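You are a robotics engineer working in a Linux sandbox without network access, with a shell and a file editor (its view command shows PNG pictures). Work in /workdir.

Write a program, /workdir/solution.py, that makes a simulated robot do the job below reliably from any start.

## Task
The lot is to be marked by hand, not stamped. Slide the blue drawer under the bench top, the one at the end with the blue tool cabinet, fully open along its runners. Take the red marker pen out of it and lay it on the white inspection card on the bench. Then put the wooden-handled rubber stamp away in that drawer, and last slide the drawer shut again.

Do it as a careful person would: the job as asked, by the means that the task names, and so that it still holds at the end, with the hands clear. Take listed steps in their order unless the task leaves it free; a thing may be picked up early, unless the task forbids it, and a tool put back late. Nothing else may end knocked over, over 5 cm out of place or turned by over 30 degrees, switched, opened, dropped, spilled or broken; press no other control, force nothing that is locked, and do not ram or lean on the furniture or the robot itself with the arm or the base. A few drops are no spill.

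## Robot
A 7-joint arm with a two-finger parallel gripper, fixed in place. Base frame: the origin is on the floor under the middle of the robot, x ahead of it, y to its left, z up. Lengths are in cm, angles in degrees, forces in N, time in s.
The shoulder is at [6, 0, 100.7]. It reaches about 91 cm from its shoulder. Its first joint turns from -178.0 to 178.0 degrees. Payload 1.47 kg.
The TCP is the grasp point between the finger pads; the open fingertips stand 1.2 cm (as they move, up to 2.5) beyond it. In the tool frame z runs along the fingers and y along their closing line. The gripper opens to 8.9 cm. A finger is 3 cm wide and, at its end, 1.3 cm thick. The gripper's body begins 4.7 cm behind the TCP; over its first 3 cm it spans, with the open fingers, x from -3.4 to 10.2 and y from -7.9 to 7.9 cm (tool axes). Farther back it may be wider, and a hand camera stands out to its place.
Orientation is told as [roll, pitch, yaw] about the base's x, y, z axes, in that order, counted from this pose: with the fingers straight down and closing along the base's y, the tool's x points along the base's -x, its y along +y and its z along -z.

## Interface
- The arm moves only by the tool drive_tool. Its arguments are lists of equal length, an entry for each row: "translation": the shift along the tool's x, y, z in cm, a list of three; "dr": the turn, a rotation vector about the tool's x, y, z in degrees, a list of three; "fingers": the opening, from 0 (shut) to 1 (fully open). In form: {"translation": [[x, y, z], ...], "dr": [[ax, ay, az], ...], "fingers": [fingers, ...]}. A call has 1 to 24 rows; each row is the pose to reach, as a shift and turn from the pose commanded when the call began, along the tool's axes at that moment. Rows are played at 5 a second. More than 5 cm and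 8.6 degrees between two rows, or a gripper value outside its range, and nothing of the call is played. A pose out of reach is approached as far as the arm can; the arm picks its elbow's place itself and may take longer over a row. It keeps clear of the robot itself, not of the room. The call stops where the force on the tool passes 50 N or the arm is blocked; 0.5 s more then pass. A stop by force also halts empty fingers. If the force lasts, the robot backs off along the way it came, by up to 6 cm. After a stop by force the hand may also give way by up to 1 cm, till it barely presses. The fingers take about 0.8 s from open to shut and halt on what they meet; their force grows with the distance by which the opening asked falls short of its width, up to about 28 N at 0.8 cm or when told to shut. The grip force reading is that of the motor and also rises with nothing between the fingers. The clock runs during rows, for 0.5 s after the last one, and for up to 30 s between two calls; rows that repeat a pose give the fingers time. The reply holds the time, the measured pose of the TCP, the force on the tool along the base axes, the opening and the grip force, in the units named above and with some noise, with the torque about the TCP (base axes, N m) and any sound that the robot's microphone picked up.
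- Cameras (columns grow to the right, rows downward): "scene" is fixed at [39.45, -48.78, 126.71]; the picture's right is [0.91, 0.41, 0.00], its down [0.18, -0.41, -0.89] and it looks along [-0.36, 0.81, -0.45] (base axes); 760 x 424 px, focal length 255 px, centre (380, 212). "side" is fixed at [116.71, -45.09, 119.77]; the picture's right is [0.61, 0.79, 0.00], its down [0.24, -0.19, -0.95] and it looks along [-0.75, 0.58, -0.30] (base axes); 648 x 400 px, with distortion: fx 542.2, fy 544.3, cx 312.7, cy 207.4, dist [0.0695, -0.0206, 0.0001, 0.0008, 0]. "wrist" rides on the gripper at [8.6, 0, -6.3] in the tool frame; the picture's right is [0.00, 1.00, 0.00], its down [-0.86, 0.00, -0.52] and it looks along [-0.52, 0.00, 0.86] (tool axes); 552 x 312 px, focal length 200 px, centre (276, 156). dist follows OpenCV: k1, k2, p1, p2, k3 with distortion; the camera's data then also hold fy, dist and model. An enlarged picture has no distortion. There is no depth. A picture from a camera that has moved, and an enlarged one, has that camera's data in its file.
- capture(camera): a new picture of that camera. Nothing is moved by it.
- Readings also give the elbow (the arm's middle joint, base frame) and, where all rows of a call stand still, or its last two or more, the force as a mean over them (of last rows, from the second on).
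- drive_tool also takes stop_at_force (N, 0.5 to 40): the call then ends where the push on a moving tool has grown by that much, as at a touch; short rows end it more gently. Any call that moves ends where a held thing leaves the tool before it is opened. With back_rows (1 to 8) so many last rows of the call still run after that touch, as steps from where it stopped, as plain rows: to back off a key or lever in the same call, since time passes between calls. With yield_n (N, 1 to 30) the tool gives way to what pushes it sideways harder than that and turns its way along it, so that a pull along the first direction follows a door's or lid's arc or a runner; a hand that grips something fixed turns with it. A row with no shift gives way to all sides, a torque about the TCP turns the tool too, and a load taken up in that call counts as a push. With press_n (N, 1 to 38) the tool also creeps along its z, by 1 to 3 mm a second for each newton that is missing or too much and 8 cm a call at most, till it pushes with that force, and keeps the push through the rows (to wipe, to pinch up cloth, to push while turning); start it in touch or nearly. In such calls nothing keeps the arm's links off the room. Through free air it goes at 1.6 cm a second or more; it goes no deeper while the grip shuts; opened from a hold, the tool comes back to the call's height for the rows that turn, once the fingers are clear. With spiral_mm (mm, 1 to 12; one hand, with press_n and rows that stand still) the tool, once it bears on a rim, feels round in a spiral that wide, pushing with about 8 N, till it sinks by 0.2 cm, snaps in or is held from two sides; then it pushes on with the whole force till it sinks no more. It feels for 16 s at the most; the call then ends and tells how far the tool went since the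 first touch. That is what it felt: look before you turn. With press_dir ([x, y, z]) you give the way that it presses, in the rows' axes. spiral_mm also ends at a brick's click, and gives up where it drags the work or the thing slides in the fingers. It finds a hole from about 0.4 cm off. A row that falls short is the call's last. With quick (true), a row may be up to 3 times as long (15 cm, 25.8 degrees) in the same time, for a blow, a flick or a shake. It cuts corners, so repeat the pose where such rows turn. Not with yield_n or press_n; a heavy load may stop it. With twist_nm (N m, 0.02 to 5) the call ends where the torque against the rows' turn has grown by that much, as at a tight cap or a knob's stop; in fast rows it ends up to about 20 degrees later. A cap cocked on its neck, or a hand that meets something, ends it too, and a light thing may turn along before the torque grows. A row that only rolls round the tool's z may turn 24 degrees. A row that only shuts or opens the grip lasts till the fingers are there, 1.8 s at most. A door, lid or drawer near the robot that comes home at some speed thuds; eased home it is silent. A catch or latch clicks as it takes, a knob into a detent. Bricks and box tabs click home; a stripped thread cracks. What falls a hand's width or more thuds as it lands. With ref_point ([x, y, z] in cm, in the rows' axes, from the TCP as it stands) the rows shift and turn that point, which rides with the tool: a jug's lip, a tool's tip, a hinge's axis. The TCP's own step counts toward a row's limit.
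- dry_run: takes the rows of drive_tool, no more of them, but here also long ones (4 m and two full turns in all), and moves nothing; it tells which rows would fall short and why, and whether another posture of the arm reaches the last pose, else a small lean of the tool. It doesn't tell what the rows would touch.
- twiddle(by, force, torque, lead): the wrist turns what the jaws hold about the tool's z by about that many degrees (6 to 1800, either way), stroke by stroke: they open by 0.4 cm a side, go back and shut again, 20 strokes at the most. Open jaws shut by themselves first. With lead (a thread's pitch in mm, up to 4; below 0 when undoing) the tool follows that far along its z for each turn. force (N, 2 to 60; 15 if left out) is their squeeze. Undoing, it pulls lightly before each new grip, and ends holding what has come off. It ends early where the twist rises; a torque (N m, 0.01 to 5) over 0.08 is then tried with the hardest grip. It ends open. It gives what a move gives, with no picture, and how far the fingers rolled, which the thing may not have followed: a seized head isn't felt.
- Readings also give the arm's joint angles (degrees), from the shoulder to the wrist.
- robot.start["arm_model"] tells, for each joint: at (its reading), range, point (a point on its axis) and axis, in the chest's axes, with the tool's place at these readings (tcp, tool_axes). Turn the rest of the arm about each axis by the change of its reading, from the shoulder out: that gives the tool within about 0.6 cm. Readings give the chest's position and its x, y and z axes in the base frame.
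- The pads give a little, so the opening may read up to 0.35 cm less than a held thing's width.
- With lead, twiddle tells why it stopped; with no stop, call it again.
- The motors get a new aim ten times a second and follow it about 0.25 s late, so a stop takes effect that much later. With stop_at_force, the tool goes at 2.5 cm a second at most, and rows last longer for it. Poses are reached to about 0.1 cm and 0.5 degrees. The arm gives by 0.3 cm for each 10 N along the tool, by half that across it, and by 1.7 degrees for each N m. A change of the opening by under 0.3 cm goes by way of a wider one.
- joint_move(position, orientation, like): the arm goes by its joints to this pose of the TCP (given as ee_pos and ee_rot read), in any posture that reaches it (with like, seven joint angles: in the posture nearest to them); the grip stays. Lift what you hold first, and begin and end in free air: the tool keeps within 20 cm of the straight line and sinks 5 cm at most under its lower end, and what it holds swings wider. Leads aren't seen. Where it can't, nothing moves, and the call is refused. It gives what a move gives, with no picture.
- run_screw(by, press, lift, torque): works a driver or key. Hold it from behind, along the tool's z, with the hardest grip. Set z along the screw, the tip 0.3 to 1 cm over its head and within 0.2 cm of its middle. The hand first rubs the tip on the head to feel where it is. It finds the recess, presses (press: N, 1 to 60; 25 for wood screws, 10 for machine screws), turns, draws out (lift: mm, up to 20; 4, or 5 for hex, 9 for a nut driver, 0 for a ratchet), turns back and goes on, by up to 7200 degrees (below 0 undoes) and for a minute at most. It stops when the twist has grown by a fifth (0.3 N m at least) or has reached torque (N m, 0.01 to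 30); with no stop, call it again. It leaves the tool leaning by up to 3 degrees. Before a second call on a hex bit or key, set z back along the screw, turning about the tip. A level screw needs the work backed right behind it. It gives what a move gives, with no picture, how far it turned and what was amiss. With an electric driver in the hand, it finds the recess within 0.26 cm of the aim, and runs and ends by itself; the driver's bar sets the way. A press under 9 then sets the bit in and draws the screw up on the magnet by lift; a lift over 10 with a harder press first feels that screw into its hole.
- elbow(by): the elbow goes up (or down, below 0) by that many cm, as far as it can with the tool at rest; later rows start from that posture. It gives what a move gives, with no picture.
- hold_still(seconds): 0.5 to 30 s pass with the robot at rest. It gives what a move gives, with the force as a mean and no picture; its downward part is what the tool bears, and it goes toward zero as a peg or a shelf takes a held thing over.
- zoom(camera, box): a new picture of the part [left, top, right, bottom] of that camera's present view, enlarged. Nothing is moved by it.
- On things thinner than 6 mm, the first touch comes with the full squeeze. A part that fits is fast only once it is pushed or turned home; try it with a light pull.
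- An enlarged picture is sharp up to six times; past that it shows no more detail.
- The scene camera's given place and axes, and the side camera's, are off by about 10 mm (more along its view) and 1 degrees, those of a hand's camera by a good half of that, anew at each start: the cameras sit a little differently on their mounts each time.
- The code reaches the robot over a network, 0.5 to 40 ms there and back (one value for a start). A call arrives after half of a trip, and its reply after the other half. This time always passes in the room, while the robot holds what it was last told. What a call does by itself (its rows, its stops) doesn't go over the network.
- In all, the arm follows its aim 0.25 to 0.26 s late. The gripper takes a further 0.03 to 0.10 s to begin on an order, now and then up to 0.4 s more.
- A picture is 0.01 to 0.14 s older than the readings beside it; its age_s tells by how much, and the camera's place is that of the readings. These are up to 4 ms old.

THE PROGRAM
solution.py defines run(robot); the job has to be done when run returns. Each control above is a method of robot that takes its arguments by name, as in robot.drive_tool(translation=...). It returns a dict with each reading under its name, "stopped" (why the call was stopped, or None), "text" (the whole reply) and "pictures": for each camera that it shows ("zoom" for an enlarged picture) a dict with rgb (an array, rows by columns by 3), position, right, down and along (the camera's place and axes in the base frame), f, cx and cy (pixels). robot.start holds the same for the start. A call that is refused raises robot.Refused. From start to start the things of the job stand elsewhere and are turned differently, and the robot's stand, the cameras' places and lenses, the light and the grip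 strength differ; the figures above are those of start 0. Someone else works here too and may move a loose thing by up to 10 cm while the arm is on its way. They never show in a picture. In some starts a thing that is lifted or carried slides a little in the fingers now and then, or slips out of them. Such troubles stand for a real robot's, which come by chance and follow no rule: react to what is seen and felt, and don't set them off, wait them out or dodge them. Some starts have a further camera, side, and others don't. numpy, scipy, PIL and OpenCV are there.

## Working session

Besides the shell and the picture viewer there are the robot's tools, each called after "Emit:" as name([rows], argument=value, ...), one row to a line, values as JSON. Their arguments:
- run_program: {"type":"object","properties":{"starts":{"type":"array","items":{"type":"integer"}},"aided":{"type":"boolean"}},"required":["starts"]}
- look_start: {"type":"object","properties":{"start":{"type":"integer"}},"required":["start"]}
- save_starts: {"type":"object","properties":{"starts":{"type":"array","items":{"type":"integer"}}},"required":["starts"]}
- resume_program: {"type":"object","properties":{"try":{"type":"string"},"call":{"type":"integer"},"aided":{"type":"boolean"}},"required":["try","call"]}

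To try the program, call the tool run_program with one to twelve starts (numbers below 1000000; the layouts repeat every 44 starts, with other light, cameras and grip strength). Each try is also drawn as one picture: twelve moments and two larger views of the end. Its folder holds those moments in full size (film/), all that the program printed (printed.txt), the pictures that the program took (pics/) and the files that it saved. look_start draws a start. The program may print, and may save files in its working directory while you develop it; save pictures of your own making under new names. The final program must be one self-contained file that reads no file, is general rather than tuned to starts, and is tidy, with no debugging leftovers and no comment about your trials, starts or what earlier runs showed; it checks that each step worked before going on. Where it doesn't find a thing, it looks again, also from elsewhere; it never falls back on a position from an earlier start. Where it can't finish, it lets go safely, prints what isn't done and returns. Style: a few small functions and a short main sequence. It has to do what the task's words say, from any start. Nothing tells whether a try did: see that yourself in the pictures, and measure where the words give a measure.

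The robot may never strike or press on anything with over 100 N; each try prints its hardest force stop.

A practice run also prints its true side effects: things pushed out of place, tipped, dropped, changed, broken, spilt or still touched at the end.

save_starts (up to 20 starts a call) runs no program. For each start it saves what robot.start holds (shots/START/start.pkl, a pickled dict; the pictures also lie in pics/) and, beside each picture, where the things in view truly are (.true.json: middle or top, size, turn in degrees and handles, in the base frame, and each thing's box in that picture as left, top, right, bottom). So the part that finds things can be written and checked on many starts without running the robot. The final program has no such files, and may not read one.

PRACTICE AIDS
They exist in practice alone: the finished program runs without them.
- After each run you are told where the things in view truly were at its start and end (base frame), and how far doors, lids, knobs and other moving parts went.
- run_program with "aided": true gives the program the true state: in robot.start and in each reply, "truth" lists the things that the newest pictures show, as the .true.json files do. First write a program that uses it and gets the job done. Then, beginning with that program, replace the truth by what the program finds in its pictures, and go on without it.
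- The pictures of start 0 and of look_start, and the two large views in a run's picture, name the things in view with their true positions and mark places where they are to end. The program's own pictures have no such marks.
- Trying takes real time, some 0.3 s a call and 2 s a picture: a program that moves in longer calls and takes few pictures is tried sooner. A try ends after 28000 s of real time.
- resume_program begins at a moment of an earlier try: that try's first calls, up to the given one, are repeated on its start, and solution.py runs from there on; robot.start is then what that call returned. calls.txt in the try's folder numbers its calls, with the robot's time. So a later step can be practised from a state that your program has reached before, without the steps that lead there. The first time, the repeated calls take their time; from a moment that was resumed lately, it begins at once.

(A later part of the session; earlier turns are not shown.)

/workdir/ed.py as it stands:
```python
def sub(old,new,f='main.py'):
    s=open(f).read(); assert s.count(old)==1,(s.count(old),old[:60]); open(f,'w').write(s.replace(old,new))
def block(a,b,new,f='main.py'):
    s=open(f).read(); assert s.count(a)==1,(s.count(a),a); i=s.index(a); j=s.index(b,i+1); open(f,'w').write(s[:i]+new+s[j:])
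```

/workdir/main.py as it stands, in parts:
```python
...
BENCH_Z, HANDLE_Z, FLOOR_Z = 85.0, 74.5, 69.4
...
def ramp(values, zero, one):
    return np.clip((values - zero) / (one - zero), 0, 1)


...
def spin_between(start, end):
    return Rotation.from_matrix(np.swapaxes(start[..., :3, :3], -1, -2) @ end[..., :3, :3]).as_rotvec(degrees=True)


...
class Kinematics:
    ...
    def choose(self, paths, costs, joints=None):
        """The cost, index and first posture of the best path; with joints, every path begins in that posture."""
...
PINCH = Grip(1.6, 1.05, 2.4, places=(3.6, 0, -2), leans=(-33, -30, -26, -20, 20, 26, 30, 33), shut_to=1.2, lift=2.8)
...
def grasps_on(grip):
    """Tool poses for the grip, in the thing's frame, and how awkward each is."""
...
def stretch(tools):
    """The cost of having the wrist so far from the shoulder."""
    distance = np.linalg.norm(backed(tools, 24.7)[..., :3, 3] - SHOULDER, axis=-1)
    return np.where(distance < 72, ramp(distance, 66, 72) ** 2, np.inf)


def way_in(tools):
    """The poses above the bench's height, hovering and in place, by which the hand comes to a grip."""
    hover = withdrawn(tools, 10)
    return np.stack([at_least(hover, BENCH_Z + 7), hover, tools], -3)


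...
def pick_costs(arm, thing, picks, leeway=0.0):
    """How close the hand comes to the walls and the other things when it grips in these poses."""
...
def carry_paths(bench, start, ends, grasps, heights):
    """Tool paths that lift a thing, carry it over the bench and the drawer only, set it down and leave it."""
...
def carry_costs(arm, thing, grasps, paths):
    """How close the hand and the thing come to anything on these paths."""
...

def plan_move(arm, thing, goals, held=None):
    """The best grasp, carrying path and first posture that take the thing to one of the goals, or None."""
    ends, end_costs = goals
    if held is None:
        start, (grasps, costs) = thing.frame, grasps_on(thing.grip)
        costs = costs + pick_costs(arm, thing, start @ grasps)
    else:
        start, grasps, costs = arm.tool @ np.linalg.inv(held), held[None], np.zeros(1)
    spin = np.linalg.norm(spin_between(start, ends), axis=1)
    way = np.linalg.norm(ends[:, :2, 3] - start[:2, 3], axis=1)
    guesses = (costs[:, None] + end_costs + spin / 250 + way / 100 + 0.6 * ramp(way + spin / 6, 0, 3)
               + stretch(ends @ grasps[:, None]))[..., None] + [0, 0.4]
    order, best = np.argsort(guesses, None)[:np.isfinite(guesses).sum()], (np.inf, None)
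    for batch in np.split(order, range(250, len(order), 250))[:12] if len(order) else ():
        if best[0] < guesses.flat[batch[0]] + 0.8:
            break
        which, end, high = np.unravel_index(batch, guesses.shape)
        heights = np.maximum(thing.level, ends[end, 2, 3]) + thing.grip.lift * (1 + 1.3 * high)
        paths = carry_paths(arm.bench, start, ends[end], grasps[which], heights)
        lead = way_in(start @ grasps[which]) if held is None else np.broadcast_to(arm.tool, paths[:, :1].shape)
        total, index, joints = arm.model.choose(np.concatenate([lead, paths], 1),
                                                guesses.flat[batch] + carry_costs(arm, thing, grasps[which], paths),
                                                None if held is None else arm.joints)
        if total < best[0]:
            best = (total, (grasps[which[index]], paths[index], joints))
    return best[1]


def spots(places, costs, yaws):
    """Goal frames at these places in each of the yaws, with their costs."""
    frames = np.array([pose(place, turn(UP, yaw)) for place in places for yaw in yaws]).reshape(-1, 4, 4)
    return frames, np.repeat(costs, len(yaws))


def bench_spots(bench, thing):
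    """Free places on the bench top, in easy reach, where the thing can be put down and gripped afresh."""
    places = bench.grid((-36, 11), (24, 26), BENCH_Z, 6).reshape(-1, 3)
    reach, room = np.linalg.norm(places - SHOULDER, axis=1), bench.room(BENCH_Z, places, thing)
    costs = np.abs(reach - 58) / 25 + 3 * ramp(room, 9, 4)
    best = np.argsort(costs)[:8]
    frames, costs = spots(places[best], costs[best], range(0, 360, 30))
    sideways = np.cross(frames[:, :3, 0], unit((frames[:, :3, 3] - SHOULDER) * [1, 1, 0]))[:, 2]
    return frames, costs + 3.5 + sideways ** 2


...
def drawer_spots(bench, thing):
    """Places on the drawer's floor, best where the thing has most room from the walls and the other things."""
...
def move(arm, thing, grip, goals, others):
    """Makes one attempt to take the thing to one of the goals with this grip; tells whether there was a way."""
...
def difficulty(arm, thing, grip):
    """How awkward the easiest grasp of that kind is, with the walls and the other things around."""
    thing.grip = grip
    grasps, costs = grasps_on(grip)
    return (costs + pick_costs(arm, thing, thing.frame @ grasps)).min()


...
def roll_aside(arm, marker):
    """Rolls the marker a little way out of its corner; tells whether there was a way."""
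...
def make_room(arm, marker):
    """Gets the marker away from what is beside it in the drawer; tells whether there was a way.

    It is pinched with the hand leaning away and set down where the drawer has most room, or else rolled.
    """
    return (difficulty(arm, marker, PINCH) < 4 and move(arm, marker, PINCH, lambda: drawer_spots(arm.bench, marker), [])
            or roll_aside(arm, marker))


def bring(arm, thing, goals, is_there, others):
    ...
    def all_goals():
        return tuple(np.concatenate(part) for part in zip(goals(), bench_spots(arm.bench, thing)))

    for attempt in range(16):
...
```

Emit:
run_program(starts=[224,225,226,227,228,229,230,231,232,233,234,235])

```text
start 224: the program ran to its end; ended at 257 s after 146 calls; force stops 0; side effects: none; picture: runs/037_start224/film.png
truly, at the start (base frame, cm): right bench drawer middle [61.5, -52.0, 72.6], slid to 0.0 (shut 0.0, open 38.0); inspection card middle [56.6, -65.9, 85.1], turned 126.0 degrees; rubber stamp middle [74.0, -16.6, 88.9], turned 16.0 degrees
truly, at the end (base frame, cm): right bench drawer middle [61.5, -52.0, 72.6], slid to -0.0 (shut 0.0, open 38.0); marker pen middle [56.7, -65.8, 86.1], turned -54.0 degrees; inspection card middle [56.6, -65.9, 85.1], turned 126.0 degrees; rubber stamp middle [63.4, -53.1, 73.3], turned 80.0 degrees; masking tape middle [57.0, -64.0, 70.6], turned -90.0 degrees; pen middle [59.0, -44.7, 69.9], turned -98.0 degrees
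truly, parts that move: right bench drawer slides from 0 (shut) to 380 (open) mm: 0 at the start, 0 to 380 on the way, -0 at the end; parts scale tare button slides from 0 (shut) to 2 (open) mm: -0 at the start, -0 to -0 on the way, -0 at the end; spray degreaser trigger turns from 0 (shut) to 20 (open) degrees: -0 at the start, -0 to -0 on the way, -0 at the end
The job is done.

start 225: the program ran to its end; ended at 209 s after 114 calls; force stops 0; side effects: none; picture: runs/037_start225/film.png
truly, at the start (base frame, cm): right bench drawer middle [80.3, -7.4, 72.6], slid to 0.0 (shut 0.0, open 38.0); inspection card middle [69.9, -6.8, 85.1], turned 101.0 degrees; rubber stamp middle [63.9, 5.0, 88.9], turned -118.0 degrees; parts scale tare button middle [48.0, 47.3, 86.9], slid to -0.0 (shut 0.0, open 0.2)
truly, at the end (base frame, cm): right bench drawer middle [80.3, -7.4, 72.6], slid to 0.0 (shut 0.0, open 38.0); marker pen middle [70.0, -7.1, 86.2], turned -79.0 degrees; inspection card middle [69.9, -6.8, 85.1], turned 101.0 degrees; rubber stamp middle [82.5, -6.9, 73.3], turned -61.0 degrees; pen middle [75.4, -6.1, 69.9], turned -53.0 degrees
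truly, parts that move: right bench drawer slides from 0 (shut) to 380 (open) mm: 0 at the start, 0 to 380 on the way, 0 at the end; parts scale tare button slides from 0 (shut) to 2 (open) mm: -0 at the start, -0 to -0 on the way, -0 at the end
The job is done.

start 226: the program ran to its end; ended at 173 s after 94 calls; force stops 0; side effects: none; picture: runs/037_start226/film.png
truly, at the start (base frame, cm): right bench drawer middle [80.3, -7.4, 72.6], slid to 0.0 (shut 0.0, open 38.0); inspection card middle [57.9, -2.6, 85.1], turned -144.0 degrees; rubber stamp middle [68.7, -5.8, 88.9], turned -33.0 degrees
truly, at the end (base frame, cm): right bench drawer middle [80.3, -7.4, 72.6], slid to -0.0 (shut 0.0, open 38.0); marker pen middle [58.0, -2.7, 86.1], turned 65.0 degrees; inspection card middle [58.0, -2.6, 85.1], turned -144.0 degrees; rubber stamp middle [78.8, -6.9, 73.3], turned -17.0 degrees; masking tape middle [85.6, -19.1, 70.6], turned -45.0 degrees
truly, parts that move: right bench drawer slides from 0 (shut) to 380 (open) mm: 0 at the start, 0 to 380 on the way, -0 at the end
The job is done.

start 227: the program ran to its end; ended at 193 s after 100 calls; force stops 0; side effects: none; picture: runs/037_start227/film.png
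truly, at the start (base frame, cm): right bench drawer middle [57.0, 66.5, 72.6], slid to 0.0 (shut 0.0, open 38.0); inspection card middle [66.1, 60.0, 85.1], turned 105.0 degrees; rubber stamp middle [33.3, 57.3, 88.9], turned -23.0 degrees
truly, at the end (base frame, cm): right bench drawer middle [57.0, 66.5, 72.6], slid to 0.0 (shut 0.0, open 38.0); marker pen middle [66.1, 60.1, 86.1], turned -120.0 degrees; inspection card middle [66.1, 60.0, 85.1], turned 105.0 degrees; rubber stamp middle [45.5, 61.2, 73.3], turned -2.0 degrees
truly, parts that move: right bench drawer slides from 0 (shut) to 380 (open) mm: 0 at the start, 0 to 380 on the way, 0 at the end; parts scale tare button slides from 0 (shut) to 2 (open) mm: -0 at the start, -0 to -0 on the way, -0 at the end
The job is done.

start 228: the program ran to its end; ended at 193 s after 93 calls; force stops 0; side effects: none; picture: runs/037_start228/film.png
truly, at the start (base frame, cm): right bench drawer middle [57.0, 56.5, 72.6], slid to 0.0 (shut 0.0, open 38.0); inspection card middle [67.5, 50.1, 85.1], turned 168.0 degrees; rubber stamp middle [49.3, 50.1, 88.9], turned 87.0 degrees
truly, at the end (base frame, cm): right bench drawer middle [57.0, 56.5, 72.6], slid to 0.0 (shut 0.0, open 38.0); marker pen middle [67.5, 50.1, 86.2], turned -132.0 degrees; inspection card middle [67.5, 50.1, 85.1], turned 168.0 degrees; rubber stamp middle [60.7, 58.5, 73.3], turned 54.0 degrees; masking tape middle [69.0, 52.0, 70.6], turned 0.0 degrees
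truly, parts that move: right bench drawer slides from 0 (shut) to 380 (open) mm: 0 at the start, 0 to 380 on the way, 0 at the end; parts scale tare button slides from 0 (shut) to 2 (open) mm: -0 at the start, -0 to -0 on the way, -0 at the end
The job is done.

start 229: the program ran to its end; ended at 182 s after 104 calls; force stops 0; side effects: none; picture: runs/037_start229/film.png
truly, at the start (base frame, cm): right bench drawer middle [86.5, 23.0, 72.6], slid to 0.0 (shut 0.0, open 38.0); inspection card middle [80.1, 0.7, 85.1], turned -82.0 degrees; rubber stamp middle [76.0, 46.3, 88.9], turned -139.0 degrees
truly, at the end (base frame, cm): right bench drawer middle [86.5, 23.0, 72.6], slid to 0.0 (shut 0.0, open 38.0); marker pen middle [80.4, 0.9, 86.1], turned 53.0 degrees; inspection card middle [80.1, 0.7, 85.1], turned -82.0 degrees; rubber stamp middle [83.1, 33.9, 73.3], turned -85.0 degrees
truly, parts that move: right bench drawer slides from 0 (shut) to 380 (open) mm: 0 at the start, 0 to 380 on the way, 0 at the end
The job is done.

start 230: the program ran to its end; ended at 209 s after 113 calls; force stops 0; side effects: none; picture: runs/037_start230/film.png
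truly, at the start (base frame, cm): right bench drawer middle [56.5, -67.0, 72.6], slid to 0.0 (shut 0.0, open 38.0); inspection card middle [65.3, -53.3, 85.1], turned -167.0 degrees; rubber stamp middle [62.6, -65.4, 88.9], turned -105.0 degrees
truly, at the end (base frame, cm): right bench drawer middle [56.5, -67.0, 72.6], slid to 0.0 (shut 0.0, open 38.0); marker pen middle [65.6, -53.2, 86.2], turned 163.0 degrees; inspection card middle [65.3, -53.2, 85.1], turned -168.0 degrees; rubber stamp middle [58.3, -58.4, 73.3], turned -99.0 degrees; pen middle [50.1, -55.0, 69.9], turned -98.0 degrees
truly, parts that move: right bench drawer slides from 0 (shut) to 380 (open) mm: 0 at the start, 0 to 380 on the way, 0 at the end; parts scale tare button slides from 0 (shut) to 2 (open) mm: -0 at the start, -0 to -0 on the way, -0 at the end
The job is done.

start 231: the program ran to its end; ended at 171 s after 91 calls; force stops 0; side effects: none; picture: runs/037_start231/film.png
truly, at the start (base frame, cm): right bench drawer middle [61.5, -52.0, 72.6], slid to 0.0 (shut 0.0, open 38.0); inspection card middle [60.0, -60.4, 85.1], turned 38.0 degrees; rubber stamp middle [57.2, -32.3, 88.9], turned -153.0 degrees
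truly, at the end (base frame, cm): right bench drawer middle [61.5, -52.0, 72.6], slid to 0.0 (shut 0.0, open 38.0); marker pen middle [59.9, -61.1, 86.1], turned -23.0 degrees; inspection card middle [60.0, -60.4, 85.1], turned 38.0 degrees; rubber stamp middle [58.1, -50.5, 73.3], turned -153.0 degrees; masking tape middle [57.0, -64.0, 70.6], turned -90.0 degrees
truly, parts that move: right bench drawer slides from 0 (shut) to 380 (open) mm: 0 at the start, 0 to 380 on the way, 0 at the end; parts scale tare button slides from 0 (shut) to 2 (open) mm: -0 at the start, -0 to -0 on the way, -0 at the end
The job is done.

start 232: the program ran to its end; ended at 178 s after 99 calls; force stops 0; side effects: none; picture: runs/037_start232/film.png
truly, at the start (base frame, cm): right bench drawer middle [0.4, 80.3, 72.6], slid to 0.0 (shut 0.0, open 38.0); inspection card middle [-2.2, 69.5, 85.1], turned 120.0 degrees; rubber stamp middle [13.0, 75.4, 88.9], turned -55.0 degrees
truly, at the end (base frame, cm): right bench drawer middle [0.4, 80.3, 72.6], slid to 0.0 (shut 0.0, open 38.0); marker pen middle [-2.1, 69.6, 86.1], turned 121.0 degrees; inspection card middle [-2.2, 69.5, 85.1], turned 120.0 degrees; rubber stamp middle [-9.0, 70.0, 73.3], turned -52.0 degrees; pen middle [0.7, 77.0, 69.9], turned 37.0 degrees
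truly, parts that move: right bench drawer slides from 0 (shut) to 380 (open) mm: 0 at the start, 0 to 380 on the way, 0 at the end
The job is done.

start 233: the program ran to its end; ended at 201 s after 101 calls; force stops 0; side effects: none; picture: runs/037_start233/film.png
truly, at the start (base frame, cm): right bench drawer middle [57.0, 56.5, 72.6], slid to 0.0 (shut 0.0, open 38.0); inspection card middle [73.2, 51.0, 85.1], turned 86.0 degrees; rubber stamp middle [23.1, 64.1, 88.9], turned -21.0 degrees
truly, at the end (base frame, cm): right bench drawer middle [57.0, 56.5, 72.6], slid to -0.0 (shut 0.0, open 38.0); marker pen middle [73.3, 50.8, 86.1], turned 43.0 degrees; inspection card middle [73.2, 51.0, 85.1], turned 86.0 degrees; rubber stamp middle [45.9, 53.1, 73.3], turned -33.0 degrees
truly, parts that move: right bench drawer slides from 0 (shut) to 380 (open) mm: 0 at the start, 0 to 380 on the way, -0 at the end; parts scale tare button slides from 0 (shut) to 2 (open) mm: -0 at the start, -0 to -0 on the way, -0 at the end
The job is done.

start 234: the program ran to its end; ended at 185 s after 96 calls; force stops 0; side effects: none; picture: runs/037_start234/film.png
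truly, at the start (base frame, cm): right bench drawer middle [56.5, -57.0, 72.6], slid to 0.0 (shut 0.0, open 38.0); inspection card middle [71.0, -53.6, 85.1], turned -127.0 degrees; rubber stamp middle [72.1, -23.4, 88.9], turned -141.0 degrees
truly, at the end (base frame, cm): right bench drawer middle [56.5, -57.0, 72.6], slid to 0.0 (shut 0.0, open 38.0); marker pen middle [71.4, -55.2, 86.1], turned -62.0 degrees; inspection card middle [71.2, -53.4, 85.1], turned -120.0 degrees; rubber stamp middle [53.3, -55.8, 73.3], turned -140.0 degrees; masking tape middle [52.0, -69.0, 70.6], turned -90.0 degrees; pen middle [58.1, -45.0, 69.9], turned -98.0 degrees
truly, parts that move: right bench drawer slides from 0 (shut) to 380 (open) mm: 0 at the start, 0 to 380 on the way, 0 at the end; parts scale tare button slides from 0 (shut) to 2 (open) mm: -0 at the start, -0 to -0 on the way, -0 at the end; spray degreaser trigger turns from 0 (shut) to 20 (open) degrees: -0 at the start, -0 to -0 on the way, -0 at the end
The job is done.

start 235: the program ran to its end; ended at 202 s after 109 calls; force stops 0; side effects: none; picture: runs/037_start235/film.png
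truly, at the start (base frame, cm): right bench drawer middle [80.3, -0.3, 72.6], slid to 0.0 (shut 0.0, open 38.0); inspection card middle [62.8, -0.8, 85.1], turned -24.0 degrees; rubber stamp middle [85.5, 0.8, 88.9], turned 130.0 degrees
truly, at the end (base frame, cm): right bench drawer middle [80.3, -0.3, 72.6], slid to -0.0 (shut 0.0, open 38.0); marker pen middle [62.9, -1.1, 86.1], turned -24.0 degrees; inspection card middle [62.8, -0.8, 85.1], turned -24.0 degrees; rubber stamp middle [82.3, 0.2, 73.3], turned 126.0 degrees; masking tape middle [85.6, -12.0, 70.6], turned -45.0 degrees; pen middle [75.0, 1.4, 69.9], turned -53.0 degrees
truly, parts that move: right bench drawer slides from 0 (shut) to 380 (open) mm: 0 at the start, 0 to 380 on the way, -0 at the end
The job is done.
```

```bash
cd /workdir && cat > sheet.py <<'E'
import sys, glob
from PIL import Image, ImageDraw
# sheet.py RUN [first] [last] : wrist pictures of a run
d=glob.glob('runs/*'+sys.argv[1])[-1]
fs=sorted(f for f in glob.glob(d+'/pics/*_wrist.png'))
a=int(sys.argv[2]) if len(sys.argv)>2 else 0; b=int(sys.argv[3]) if len(sys.argv)>3 else len(fs)
fs=fs[a:b]; n=len(fs); c=5
W=Image.new('RGB',(c*300,(n+c-1)//c*170))
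for i,f in enumerate(fs):
    im=Image.open(f).convert('RGB').resize((300,170),Image.LANCZOS); ImageDraw.Draw(im).text((3,3),f.split('/')[-1][:3],fill='yellow')
    W.paste(im,(i%c*300,i//c*170))
W.save(sys.argv[4] if len(sys.argv)>4 else 'v/a.png'); print(n)
E
python3 sheet.py 036_start215 6 99 v/a.png; python3 sheet.py 037_start234 6 99 v/b.png; python3 - <<'E'
from PIL import Image
import glob
W=Image.new('RGB',(1280,400+312))
W.paste(Image.open(sorted(glob.glob('runs/036_start212/film/*'))[-2]),(0,0)); W.paste(Image.open(sorted(glob.glob('runs/036_start212/film/*'))[-1]),(640,0))
f=sorted(glob.glob('runs/036_start212/pics/*wrist.png')); W.paste(Image.open(f[-2]),(0,400))
f=sorted(glob.glob('runs/036_start213/pics/*wrist.png')); W.paste(Image.open(f[-4]),(640,400))
W.save('v/c.png')
E
```

```text
55
16
```

View /workdir/v/a.png

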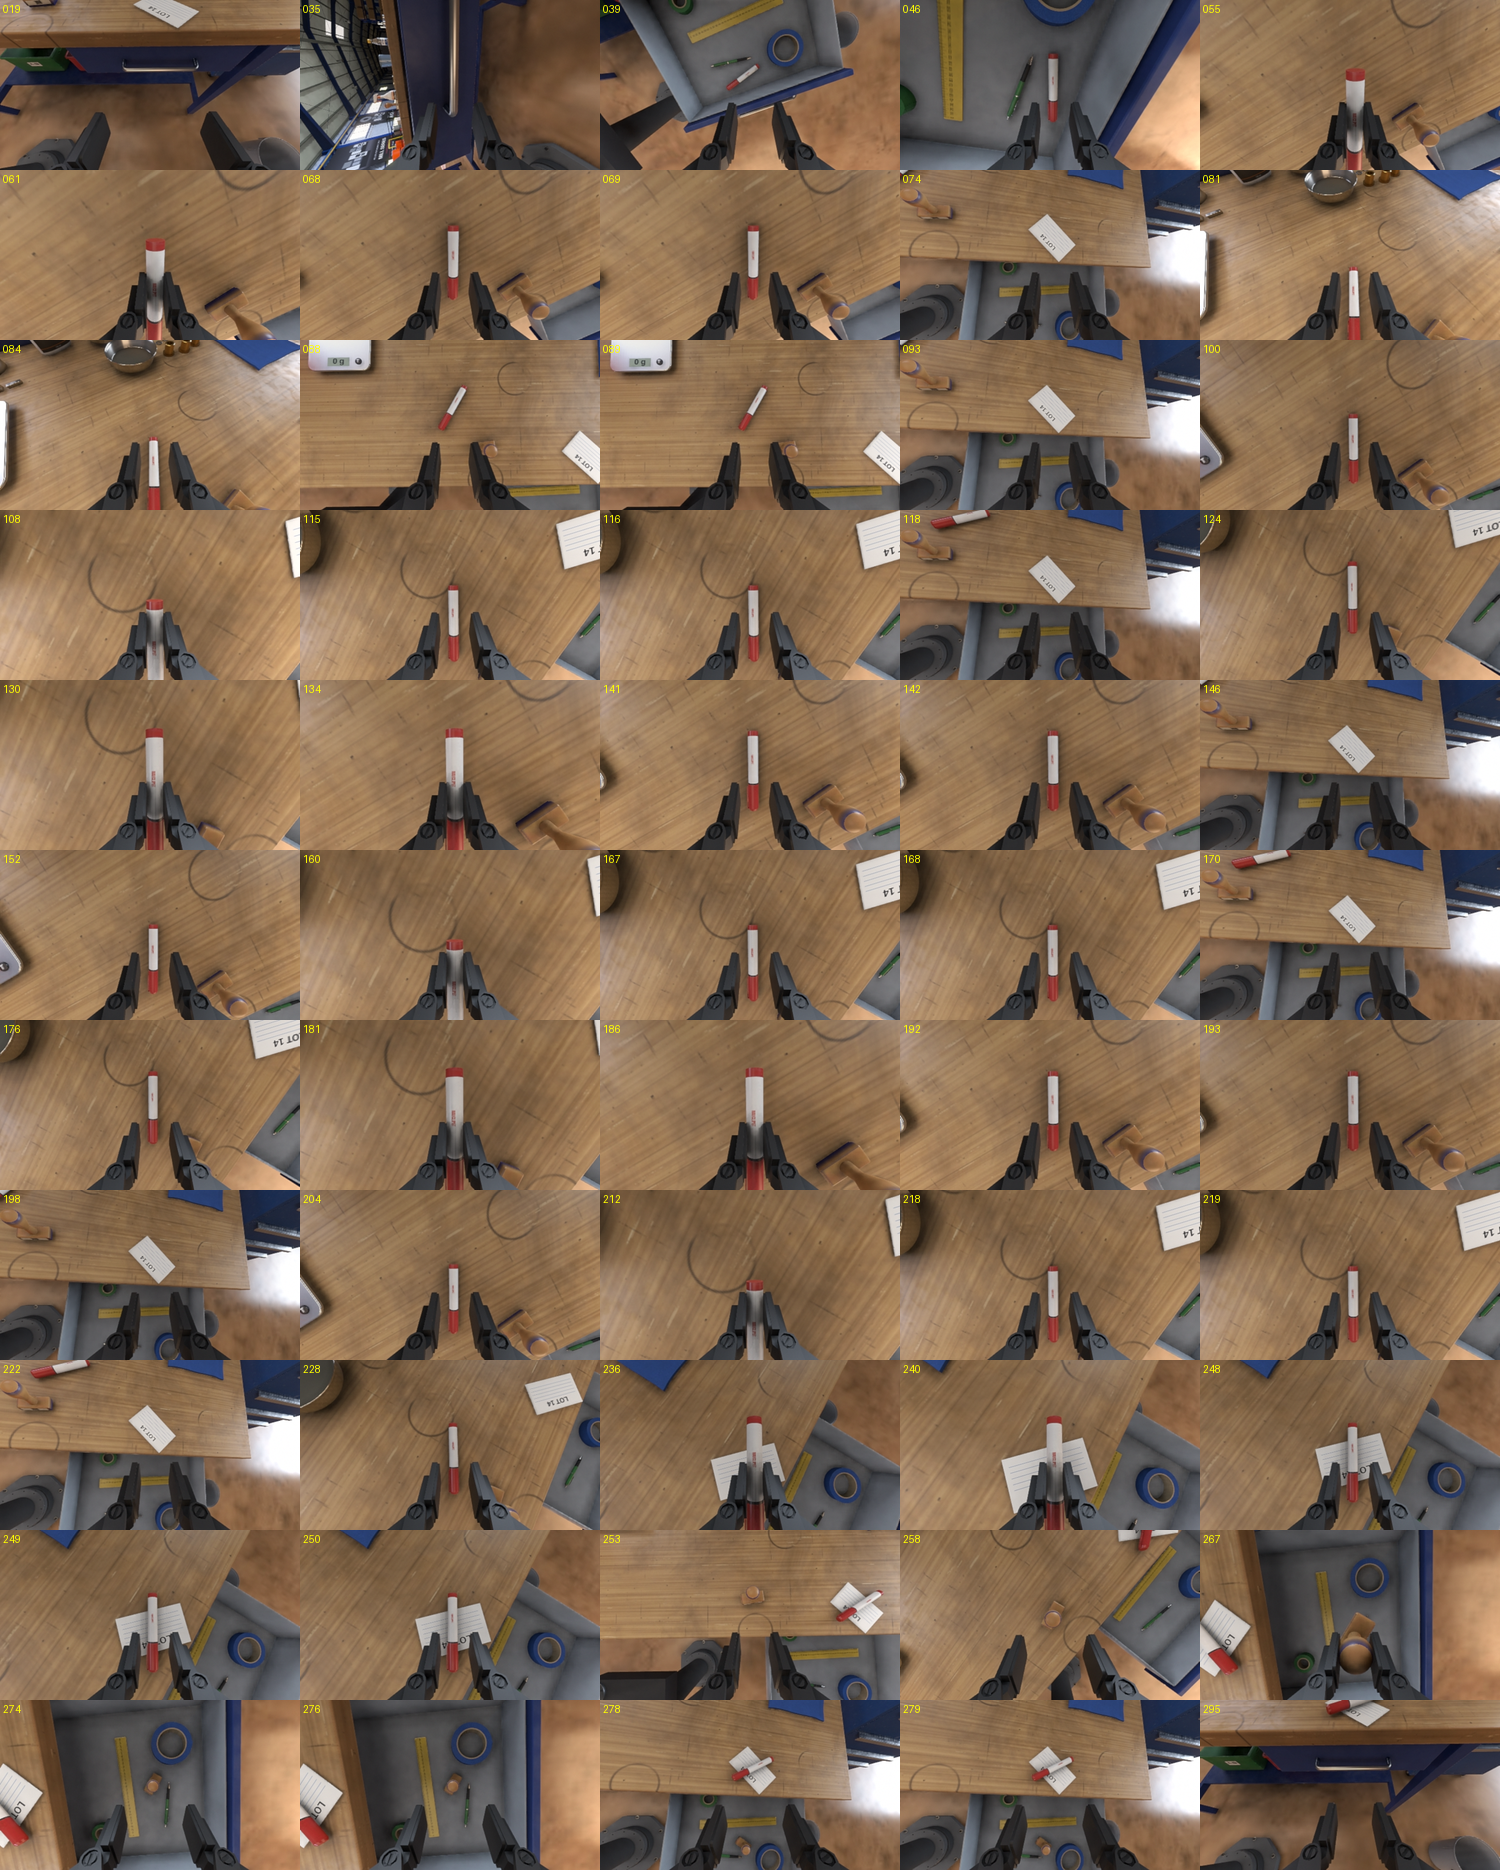

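View /workdir/v/b.png

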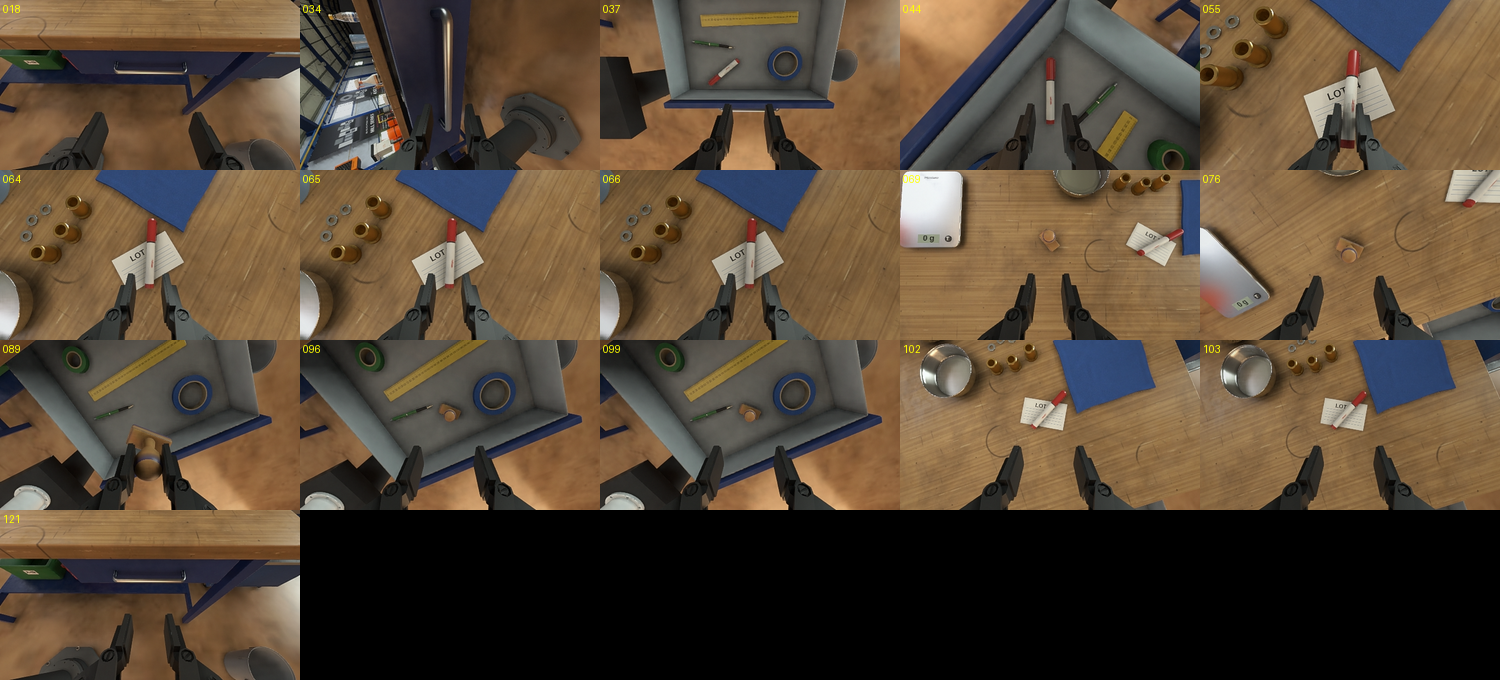

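View /workdir/v/c.png

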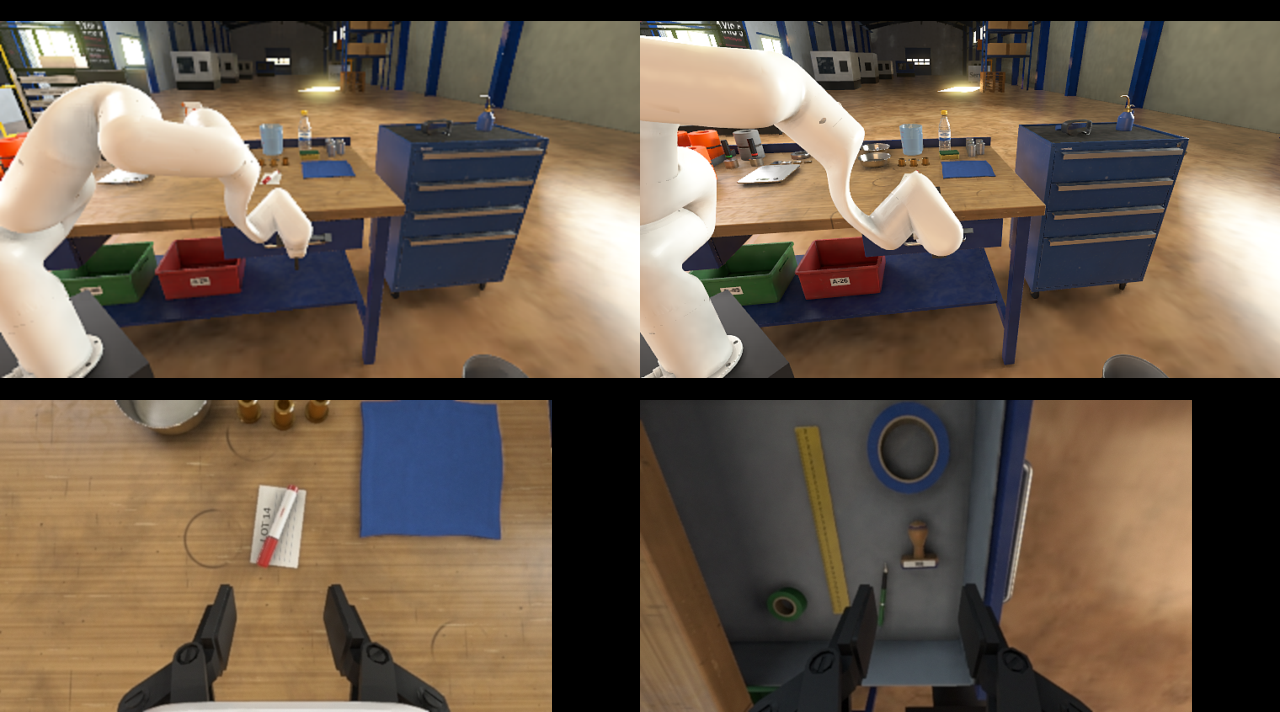

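```bash
cd /workdir && cp main.py main_v7.py && cat main.py harness.py > solution.py; cat lg.sh
```

```text
#!/bin/bash
# lg.sh RUN [from-pattern] : compact log
sed 's/stopped in row/row/; s/: the force on the tool changed by as much as was asked; the commanded pose now lies on the ro*//; s/stop drive_tool {.stop_at_force.: \([0-9]*\)}/touch\1/; s/ (\([0-9]*\)s)$//' runs/$1/log.txt | sed -n "/${2:-bench_direction}/,\$p" | cut -c1-150
```

Emit:
run_program(starts=[215], aided=true)

```text
start 215: the program ran to its end; ended at 278 s after 165 calls; force stops 0; side effects: none; picture: runs/038_start215/film.png
truly, at the start (base frame, cm): right bench drawer middle [77.0, 56.5, 72.6], slid to 0.0 (shut 0.0, open 38.0); inspection card middle [77.8, 45.6, 85.1], turned 136.0 degrees; rubber stamp middle [48.8, 48.8, 88.9], turned 7.0 degrees
truly, at the end (base frame, cm): right bench drawer middle [77.0, 56.5, 72.6], slid to 0.0 (shut 0.0, open 38.0); marker pen middle [78.0, 45.5, 86.1], turned -148.0 degrees; inspection card middle [77.8, 45.6, 85.1], turned 136.0 degrees; rubber stamp middle [78.2, 57.9, 73.3], turned -37.0 degrees; masking tape middle [89.0, 52.0, 70.6], turned 0.0 degrees; pen middle [71.2, 54.0, 69.9], turned -8.0 degrees
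truly, parts that move: right bench drawer slides from 0 (shut) to 380 (open) mm: 0 at the start, 0 to 380 on the way, 0 at the end
The job is done.
```

```bash
cd /workdir && grep -v "  stop\|shut gap" runs/038_start215/log.txt | sed 's/  */ /g' | cut -c1-130 | sed -n 5,100p
```

```text
 17 see#1 card f364 0.89 [ 2.3 9. 85. ] yaw -44 err [-0.25 -0.11] -0 tilt 0
 17 see#2 stamp f200 0.58 [-26.6 11.8 85. ] yaw -169 err [-0.19 -0.36] 4 tilt 0
 17 see#3 stamp f815 0.77 [-26.6 12.1 85. ] yaw -0 err [-0.13 -0.13] -8 tilt 0
 22 sight_handle err [-0.14 -0.28 0. ] dir -0.20 (1s)
 22 handle_grasp out 0.0 reach 38.0 tilt 67 j [ 10. 53. 2. 88. 96. 54. -54.] (0s)
 53 slide_drawer done (1s)
 53 see#4 marker f200 0.00 
 58 see#5 marker f200 0.83 [ -4. -26.5 69.4] yaw -163 err [-0.05 -0.18] -1 tilt 0
 58 see#6 marker f346 1.01 [ -4.1 -26.6 69.4] yaw -163 err [-0.1 -0.24] 0 tilt 0
 58 difficulty firm 1.26 (1s)
 58 plan_move marker grasp [-3.8 -0.2 2.9] tilt 13 -> [-36. 17. 85.] carry z 94 (4s)
 69 see#7 marker f200 0.96 [ -4.1 -26.5 69.4] yaw -164 err [-0.09 -0.12] -1 tilt 0
 76 pick_up True gap 1.67 (1s)
 76 plan_move marker held grasp [-3.8 -0.2 2.9] tilt 13 -> [-18. 11. 85.] carry z 89 (1s)
 84 carry True gap 1.67 at [-16.2 14.4 91.7] (0s)
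 84 see#8 card f200 0.00 
 84 see#9 stamp f200 0.13 FALLEN [-10.3 -2.7 69.4] yaw -42 err [ 17.84 -15.08] -49 tilt 0
 84 plan_move marker held grasp [-3.8 -0.2 2.9] tilt 13 -> [-36. 17. 85.] carry z 94 (0s)
 90 carry True gap 1.67 at [-34.3 20.3 96.7] (0s)
 90 see#10 card f200 0.00 
 90 see#11 stamp f200 0.61 [-28.2 12.4 85. ] yaw 140 err [-0.14 0.02] -47 tilt 0
 90 see#12 stamp f482 0.67 [-28.1 12.2 85. ] yaw -163 err [-0.03 -0.14] 9 tilt 0
 90 plan_move marker held grasp [-3.8 -0.2 2.9] tilt 13 -> [-36. 17. 85.] carry z 91 (1s)
 94 carry True gap 1.67 at [-34.3 20.3 91.7] (0s)
 94 see#13 card f200 0.00 
 94 see#14 stamp f200 0.48 [-28.3 12.4 85. ] yaw 28 err [-0.16 0.07] 21 tilt 0
 94 see#15 stamp f407 0.50 [-28.2 12.3 85. ] yaw 178 err [-0.08 -0.06] -9 tilt 0
 94 plan_move marker held grasp [-3.8 -0.2 2.9] tilt 13 -> [-36. 17. 85.] carry z 89 (1s)
 98 carry True gap 1.67 at [-34.3 20.4 90.5] (0s)
 103 see#16 marker f200 1.00 [-36. 17. 85.] yaw -120 err [-0.02 -0.24] -0 tilt 0
 103 see#17 card f200 0.29 [-38.7 17.7 85. ] yaw 61 err [-39.57 8.44] -75 tilt 0
 109 see#18 card f200 1.00 [ 0.8 9.2 85. ] yaw 136 err [-0.1 -0.07] -0 tilt 0
 109 plan_move marker grasp [ 4.6 -0. 2.9] tilt 38 -> [ 0.8 9.2 85.1] carry z 94 (3s)
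 120 see#19 marker f200 1.03 [-35.9 17.1 85. ] yaw -120 err [ 0.1 -0.12] -0 tilt 0
 121 MOVED marker pen [4.5 7.6 0. ] 0
 131 pick_up False gap 2.98 (1s)
 131 see#20 marker f200 0.95 [-31.5 24.8 85. ] yaw -120 err [ 0.08 -0.06] -0 tilt 0
 131 see#21 card f200 0.00 
 137 see#22 card f200 1.00 [ 0.8 9.2 85. ] yaw -44 err [-0.08 -0.12] 0 tilt 0
 137 plan_move marker grasp [-1.6 -0. 2.9] tilt 25 -> [-12. 11. 85.] carry z 94 (2s)
 146 see#23 marker f200 1.08 [-31.5 24.7 85. ] yaw -120 err [ 0.04 -0.15] -0 tilt 0
 153 pick_up True gap 1.69 (1s)
 153 plan_move marker held grasp [-1.6 -0. 2.9] tilt 25 -> [-24. 23. 85.] carry z 89 (0s)
 157 carry True gap 1.69 at [-22.6 23.8 91.8] (0s)
 157 see#24 card f200 0.00 
 157 see#25 stamp f200 0.00 
 157 plan_move marker held grasp [-1.6 -0. 2.9] tilt 25 -> [-24. 23. 85.] carry z 89 (0s)
 159 carry True gap 1.69 at [-22.6 23.9 90.4] (0s)
 164 see#26 marker f200 1.04 [-24.2 23. 85. ] yaw -151 err [-0.11 -0.06] -1 tilt 0
 164 see#27 card f200 0.00 
 168 see#28 card f200 1.00 [ 0.9 9.2 85. ] yaw 137 err [ 0.02 -0.09] 0 tilt 0
 168 plan_move marker grasp [ 4.4 -0.2 3.1] tilt 25 -> [ 0.9 9.2 85.1] carry z 89 (2s)
 178 see#29 marker f200 1.09 [-24.1 23. 85. ] yaw -150 err [-0.04 -0.09] -0 tilt 0
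 185 pick_up True gap 1.99 (1s)
 185 plan_move marker held grasp [ 4.4 -0.2 3.1] tilt 25 -> [ 0.9 9.2 85.1] carry z 89 (0s)
 191 carry True gap 1.99 at [-2.9 7.1 92. ] (0s)
 191 see#30 card f200 0.74 [ 1. 9.2 85. ] yaw 137 err [ 0.07 -0.06] 1 tilt 0
 191 see#31 stamp f200 0.20 FALLEN [ 0.2 -4.5 69.4] yaw -29 err [ 28.32 -16.92] -37 tilt 0
 191 plan_move marker held grasp [ 4.4 -0.2 3.1] tilt 25 -> [ 1. 9.2 85.1] carry z 89 (0s)
 194 carry True gap 1.99 at [-2.7 6.9 90.6] (0s)
 200 see#32 marker f200 1.00 [ 1.2 9.1 85. ] yaw -148 err [ 0.1 -0.11] 0 tilt 0
 200 see#33 card f200 0.92 [ 1.1 9.2 85. ] yaw -43 err [ 0.15 -0.11] 1 tilt 0
 200 see#34 stamp f200 0.18 [-3. 7.6 85. ] yaw 136 err [25.09 -4.79] -51 tilt 0
 205 see#35 stamp f200 0.55 [-28.2 12.2 85. ] yaw -169 err [-0.13 -0.18] 4 tilt 0
 205 see#36 stamp f617 0.86 [-28.2 12.2 85. ] yaw -2 err [-0.14 -0.17] -9 tilt 0
 205 plan_move stamp grasp [-0.2 -0.4 7.1] tilt 25 -> [ 1.1 -16.3 69.4] carry z 89 (3s)
 214 see#37 stamp f200 0.55 [-28.2 12.3 85. ] yaw -167 err [-0.09 -0.1 ] 6 tilt 0
 214 see#38 stamp f517 0.87 [-28.2 12.3 85. ] yaw -166 err [-0.09 -0.09] 7 tilt 0
 223 pick_up True gap 3.07 (2s)
 223 plan_move stamp held grasp [0.3 0.3 7.1] tilt 25 -> [ 1.1 -16.3 69.4] carry z 89 (2s)
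 230 carry True gap 3.07 at [ 0.6 -16.4 95.8] (0s)
 230 plan_move stamp held grasp [0.3 0.3 7.1] tilt 25 -> [ 1.1 -16.3 69.4] carry z 89 (1s)
 234 carry True gap 3.07 at [ 0.8 -16.5 79.1] (0s)
 240 see#39 stamp f200 0.52 [ 1.4 -16.4 69.4] yaw 142 err [-0.04 -0.03] -1 tilt 0
 240 see#40 stamp f669 1.06 [ 1.3 -16.4 69.4] yaw -21 err [-0.08 -0.02] 16 tilt 0
 240 see#41 marker f200 0.00 
 245 see#42 marker f200 0.89 [ 1.3 9.1 85. ] yaw -148 err [ 0.2 -0.07] 0 tilt 0
 245 see#43 card f200 0.89 [ 0.9 9.2 85. ] yaw 137 err [-0.02 -0.08] 1 tilt 0
 245 handle_grasp out 38.0 reach 0.0 tilt 52 j [-21. 60. 1. 65. 56. 70. -41.] (1s)
 266 text heard: thud
 276 slide_drawer done (1s)
 278 sight_handle err [-0.17 -0.19 0. ] dir -0.20 (1s)
```

```bash
cd /workdir && python3 - <<'E'
from ed import *
s=open('main.py').read()
a=s.index('def plan_move('); b=s.index('def spots(')
new='''def likely_moves(start, grasps, costs, ends, end_costs):
    """Batches of guessed costs, grasps, ends and lifts (as multiples of the usual one), the cheapest first."""
    spin = np.linalg.norm(spin_between(start, ends), axis=1)
    way = np.linalg.norm(ends[:, :2, 3] - start[:2, 3], axis=1)
    guesses = (costs[:, None] + end_costs + spin / 250 + way / 100 + 0.6 * ramp(way + spin / 6, 0, 3)
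               + stretch(ends @ grasps[:, None]))[..., None] + [0, 0.4]
    order = np.argsort(guesses, None)[:min(3000, np.isfinite(guesses).sum())]
    for first in range(0, len(order), 250):
        which, end, high = np.unravel_index(order[first:first + 250], guesses.shape)
        yield guesses[which, end, high], grasps[which], ends[end], 1 + 1.3 * high


def plan_move(arm, thing, goal_sets, held=None):
    """The best grasp, carrying path and first posture that take the thing to one of the goals, or None."""
    if held is None:
        start, (options, costs) = thing.frame, grasps_on(thing.grip)
        costs = costs + pick_costs(arm, thing, start @ options)
    else:
        start, options, costs = arm.tool @ np.linalg.inv(held), held[None], np.zeros(1)
    best = (np.inf, None)
    for goals in goal_sets:
        for guesses, grasps, ends, lifts in likely_moves(start, options, costs, *goals):
            if best[0] < guesses[0] + 0.8:
                break
            heights = np.maximum(thing.level, ends[:, 2, 3]) + thing.grip.lift * lifts
            paths = carry_paths(arm.bench, start, ends, grasps, heights)
            lead = way_in(start @ grasps) if held is None else np.broadcast_to(arm.tool, paths[:, :1].shape)
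            total, index, joints = arm.model.choose(np.concatenate([lead, paths], 1),
                                                    guesses + carry_costs(arm, thing, grasps, paths),
                                                    None if held is None else arm.joints)
            if total < best[0]:
                best = (total, (grasps[index], paths[index], joints))
    return best[1]


'''
open('main.py','w').write(s[:a]+new+s[b:])
sub('''    """Free places on the bench top, in easy reach, where the thing can be put down and gripped afresh."""
''','''    """Free places on the bench top, in easy reach, where the thing can be put down and gripped afresh.

    For a thing that already lies on the bench top this detour is the last resort.
    """
''')
sub('''    return frames, costs + 3.5 + sideways ** 2
''','''    return frames, costs + sideways ** 2 + (8 if thing.level == BENCH_Z else 3.5)
''')
sub('''        return tuple(np.concatenate(part) for part in zip(goals(), bench_spots(arm.bench, thing)))
''','''        return goals(), bench_spots(arm.bench, thing)
''')
sub('''    return (difficulty(arm, marker, PINCH) < 4 and move(arm, marker, PINCH, lambda: drawer_spots(arm.bench, marker), [])
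            or roll_aside(arm, marker))
''','''    return (difficulty(arm, marker, PINCH) < 4
            and move(arm, marker, PINCH, lambda: [drawer_spots(arm.bench, marker)], []) or roll_aside(arm, marker))
''')
E
awk 'length>120' main.py; diff main_v7.py main.py | grep -c '^[<>]'; cat main.py harness.py > solution.py; python3 -c "import solution"; ls shots | tr '\n' ' '
```

```text
62
0 1 10 11 12 13 14 15 16 17 18 19 2 20 21 22 23 24 25 26 27 28 29 3 30 31 32 33 34 35 36 37 38 39 4 40 41 42 43 44 45 46 47 48 49 5 50 51 52 53 54 55 56 57 58 59 6 7 8 9 
```

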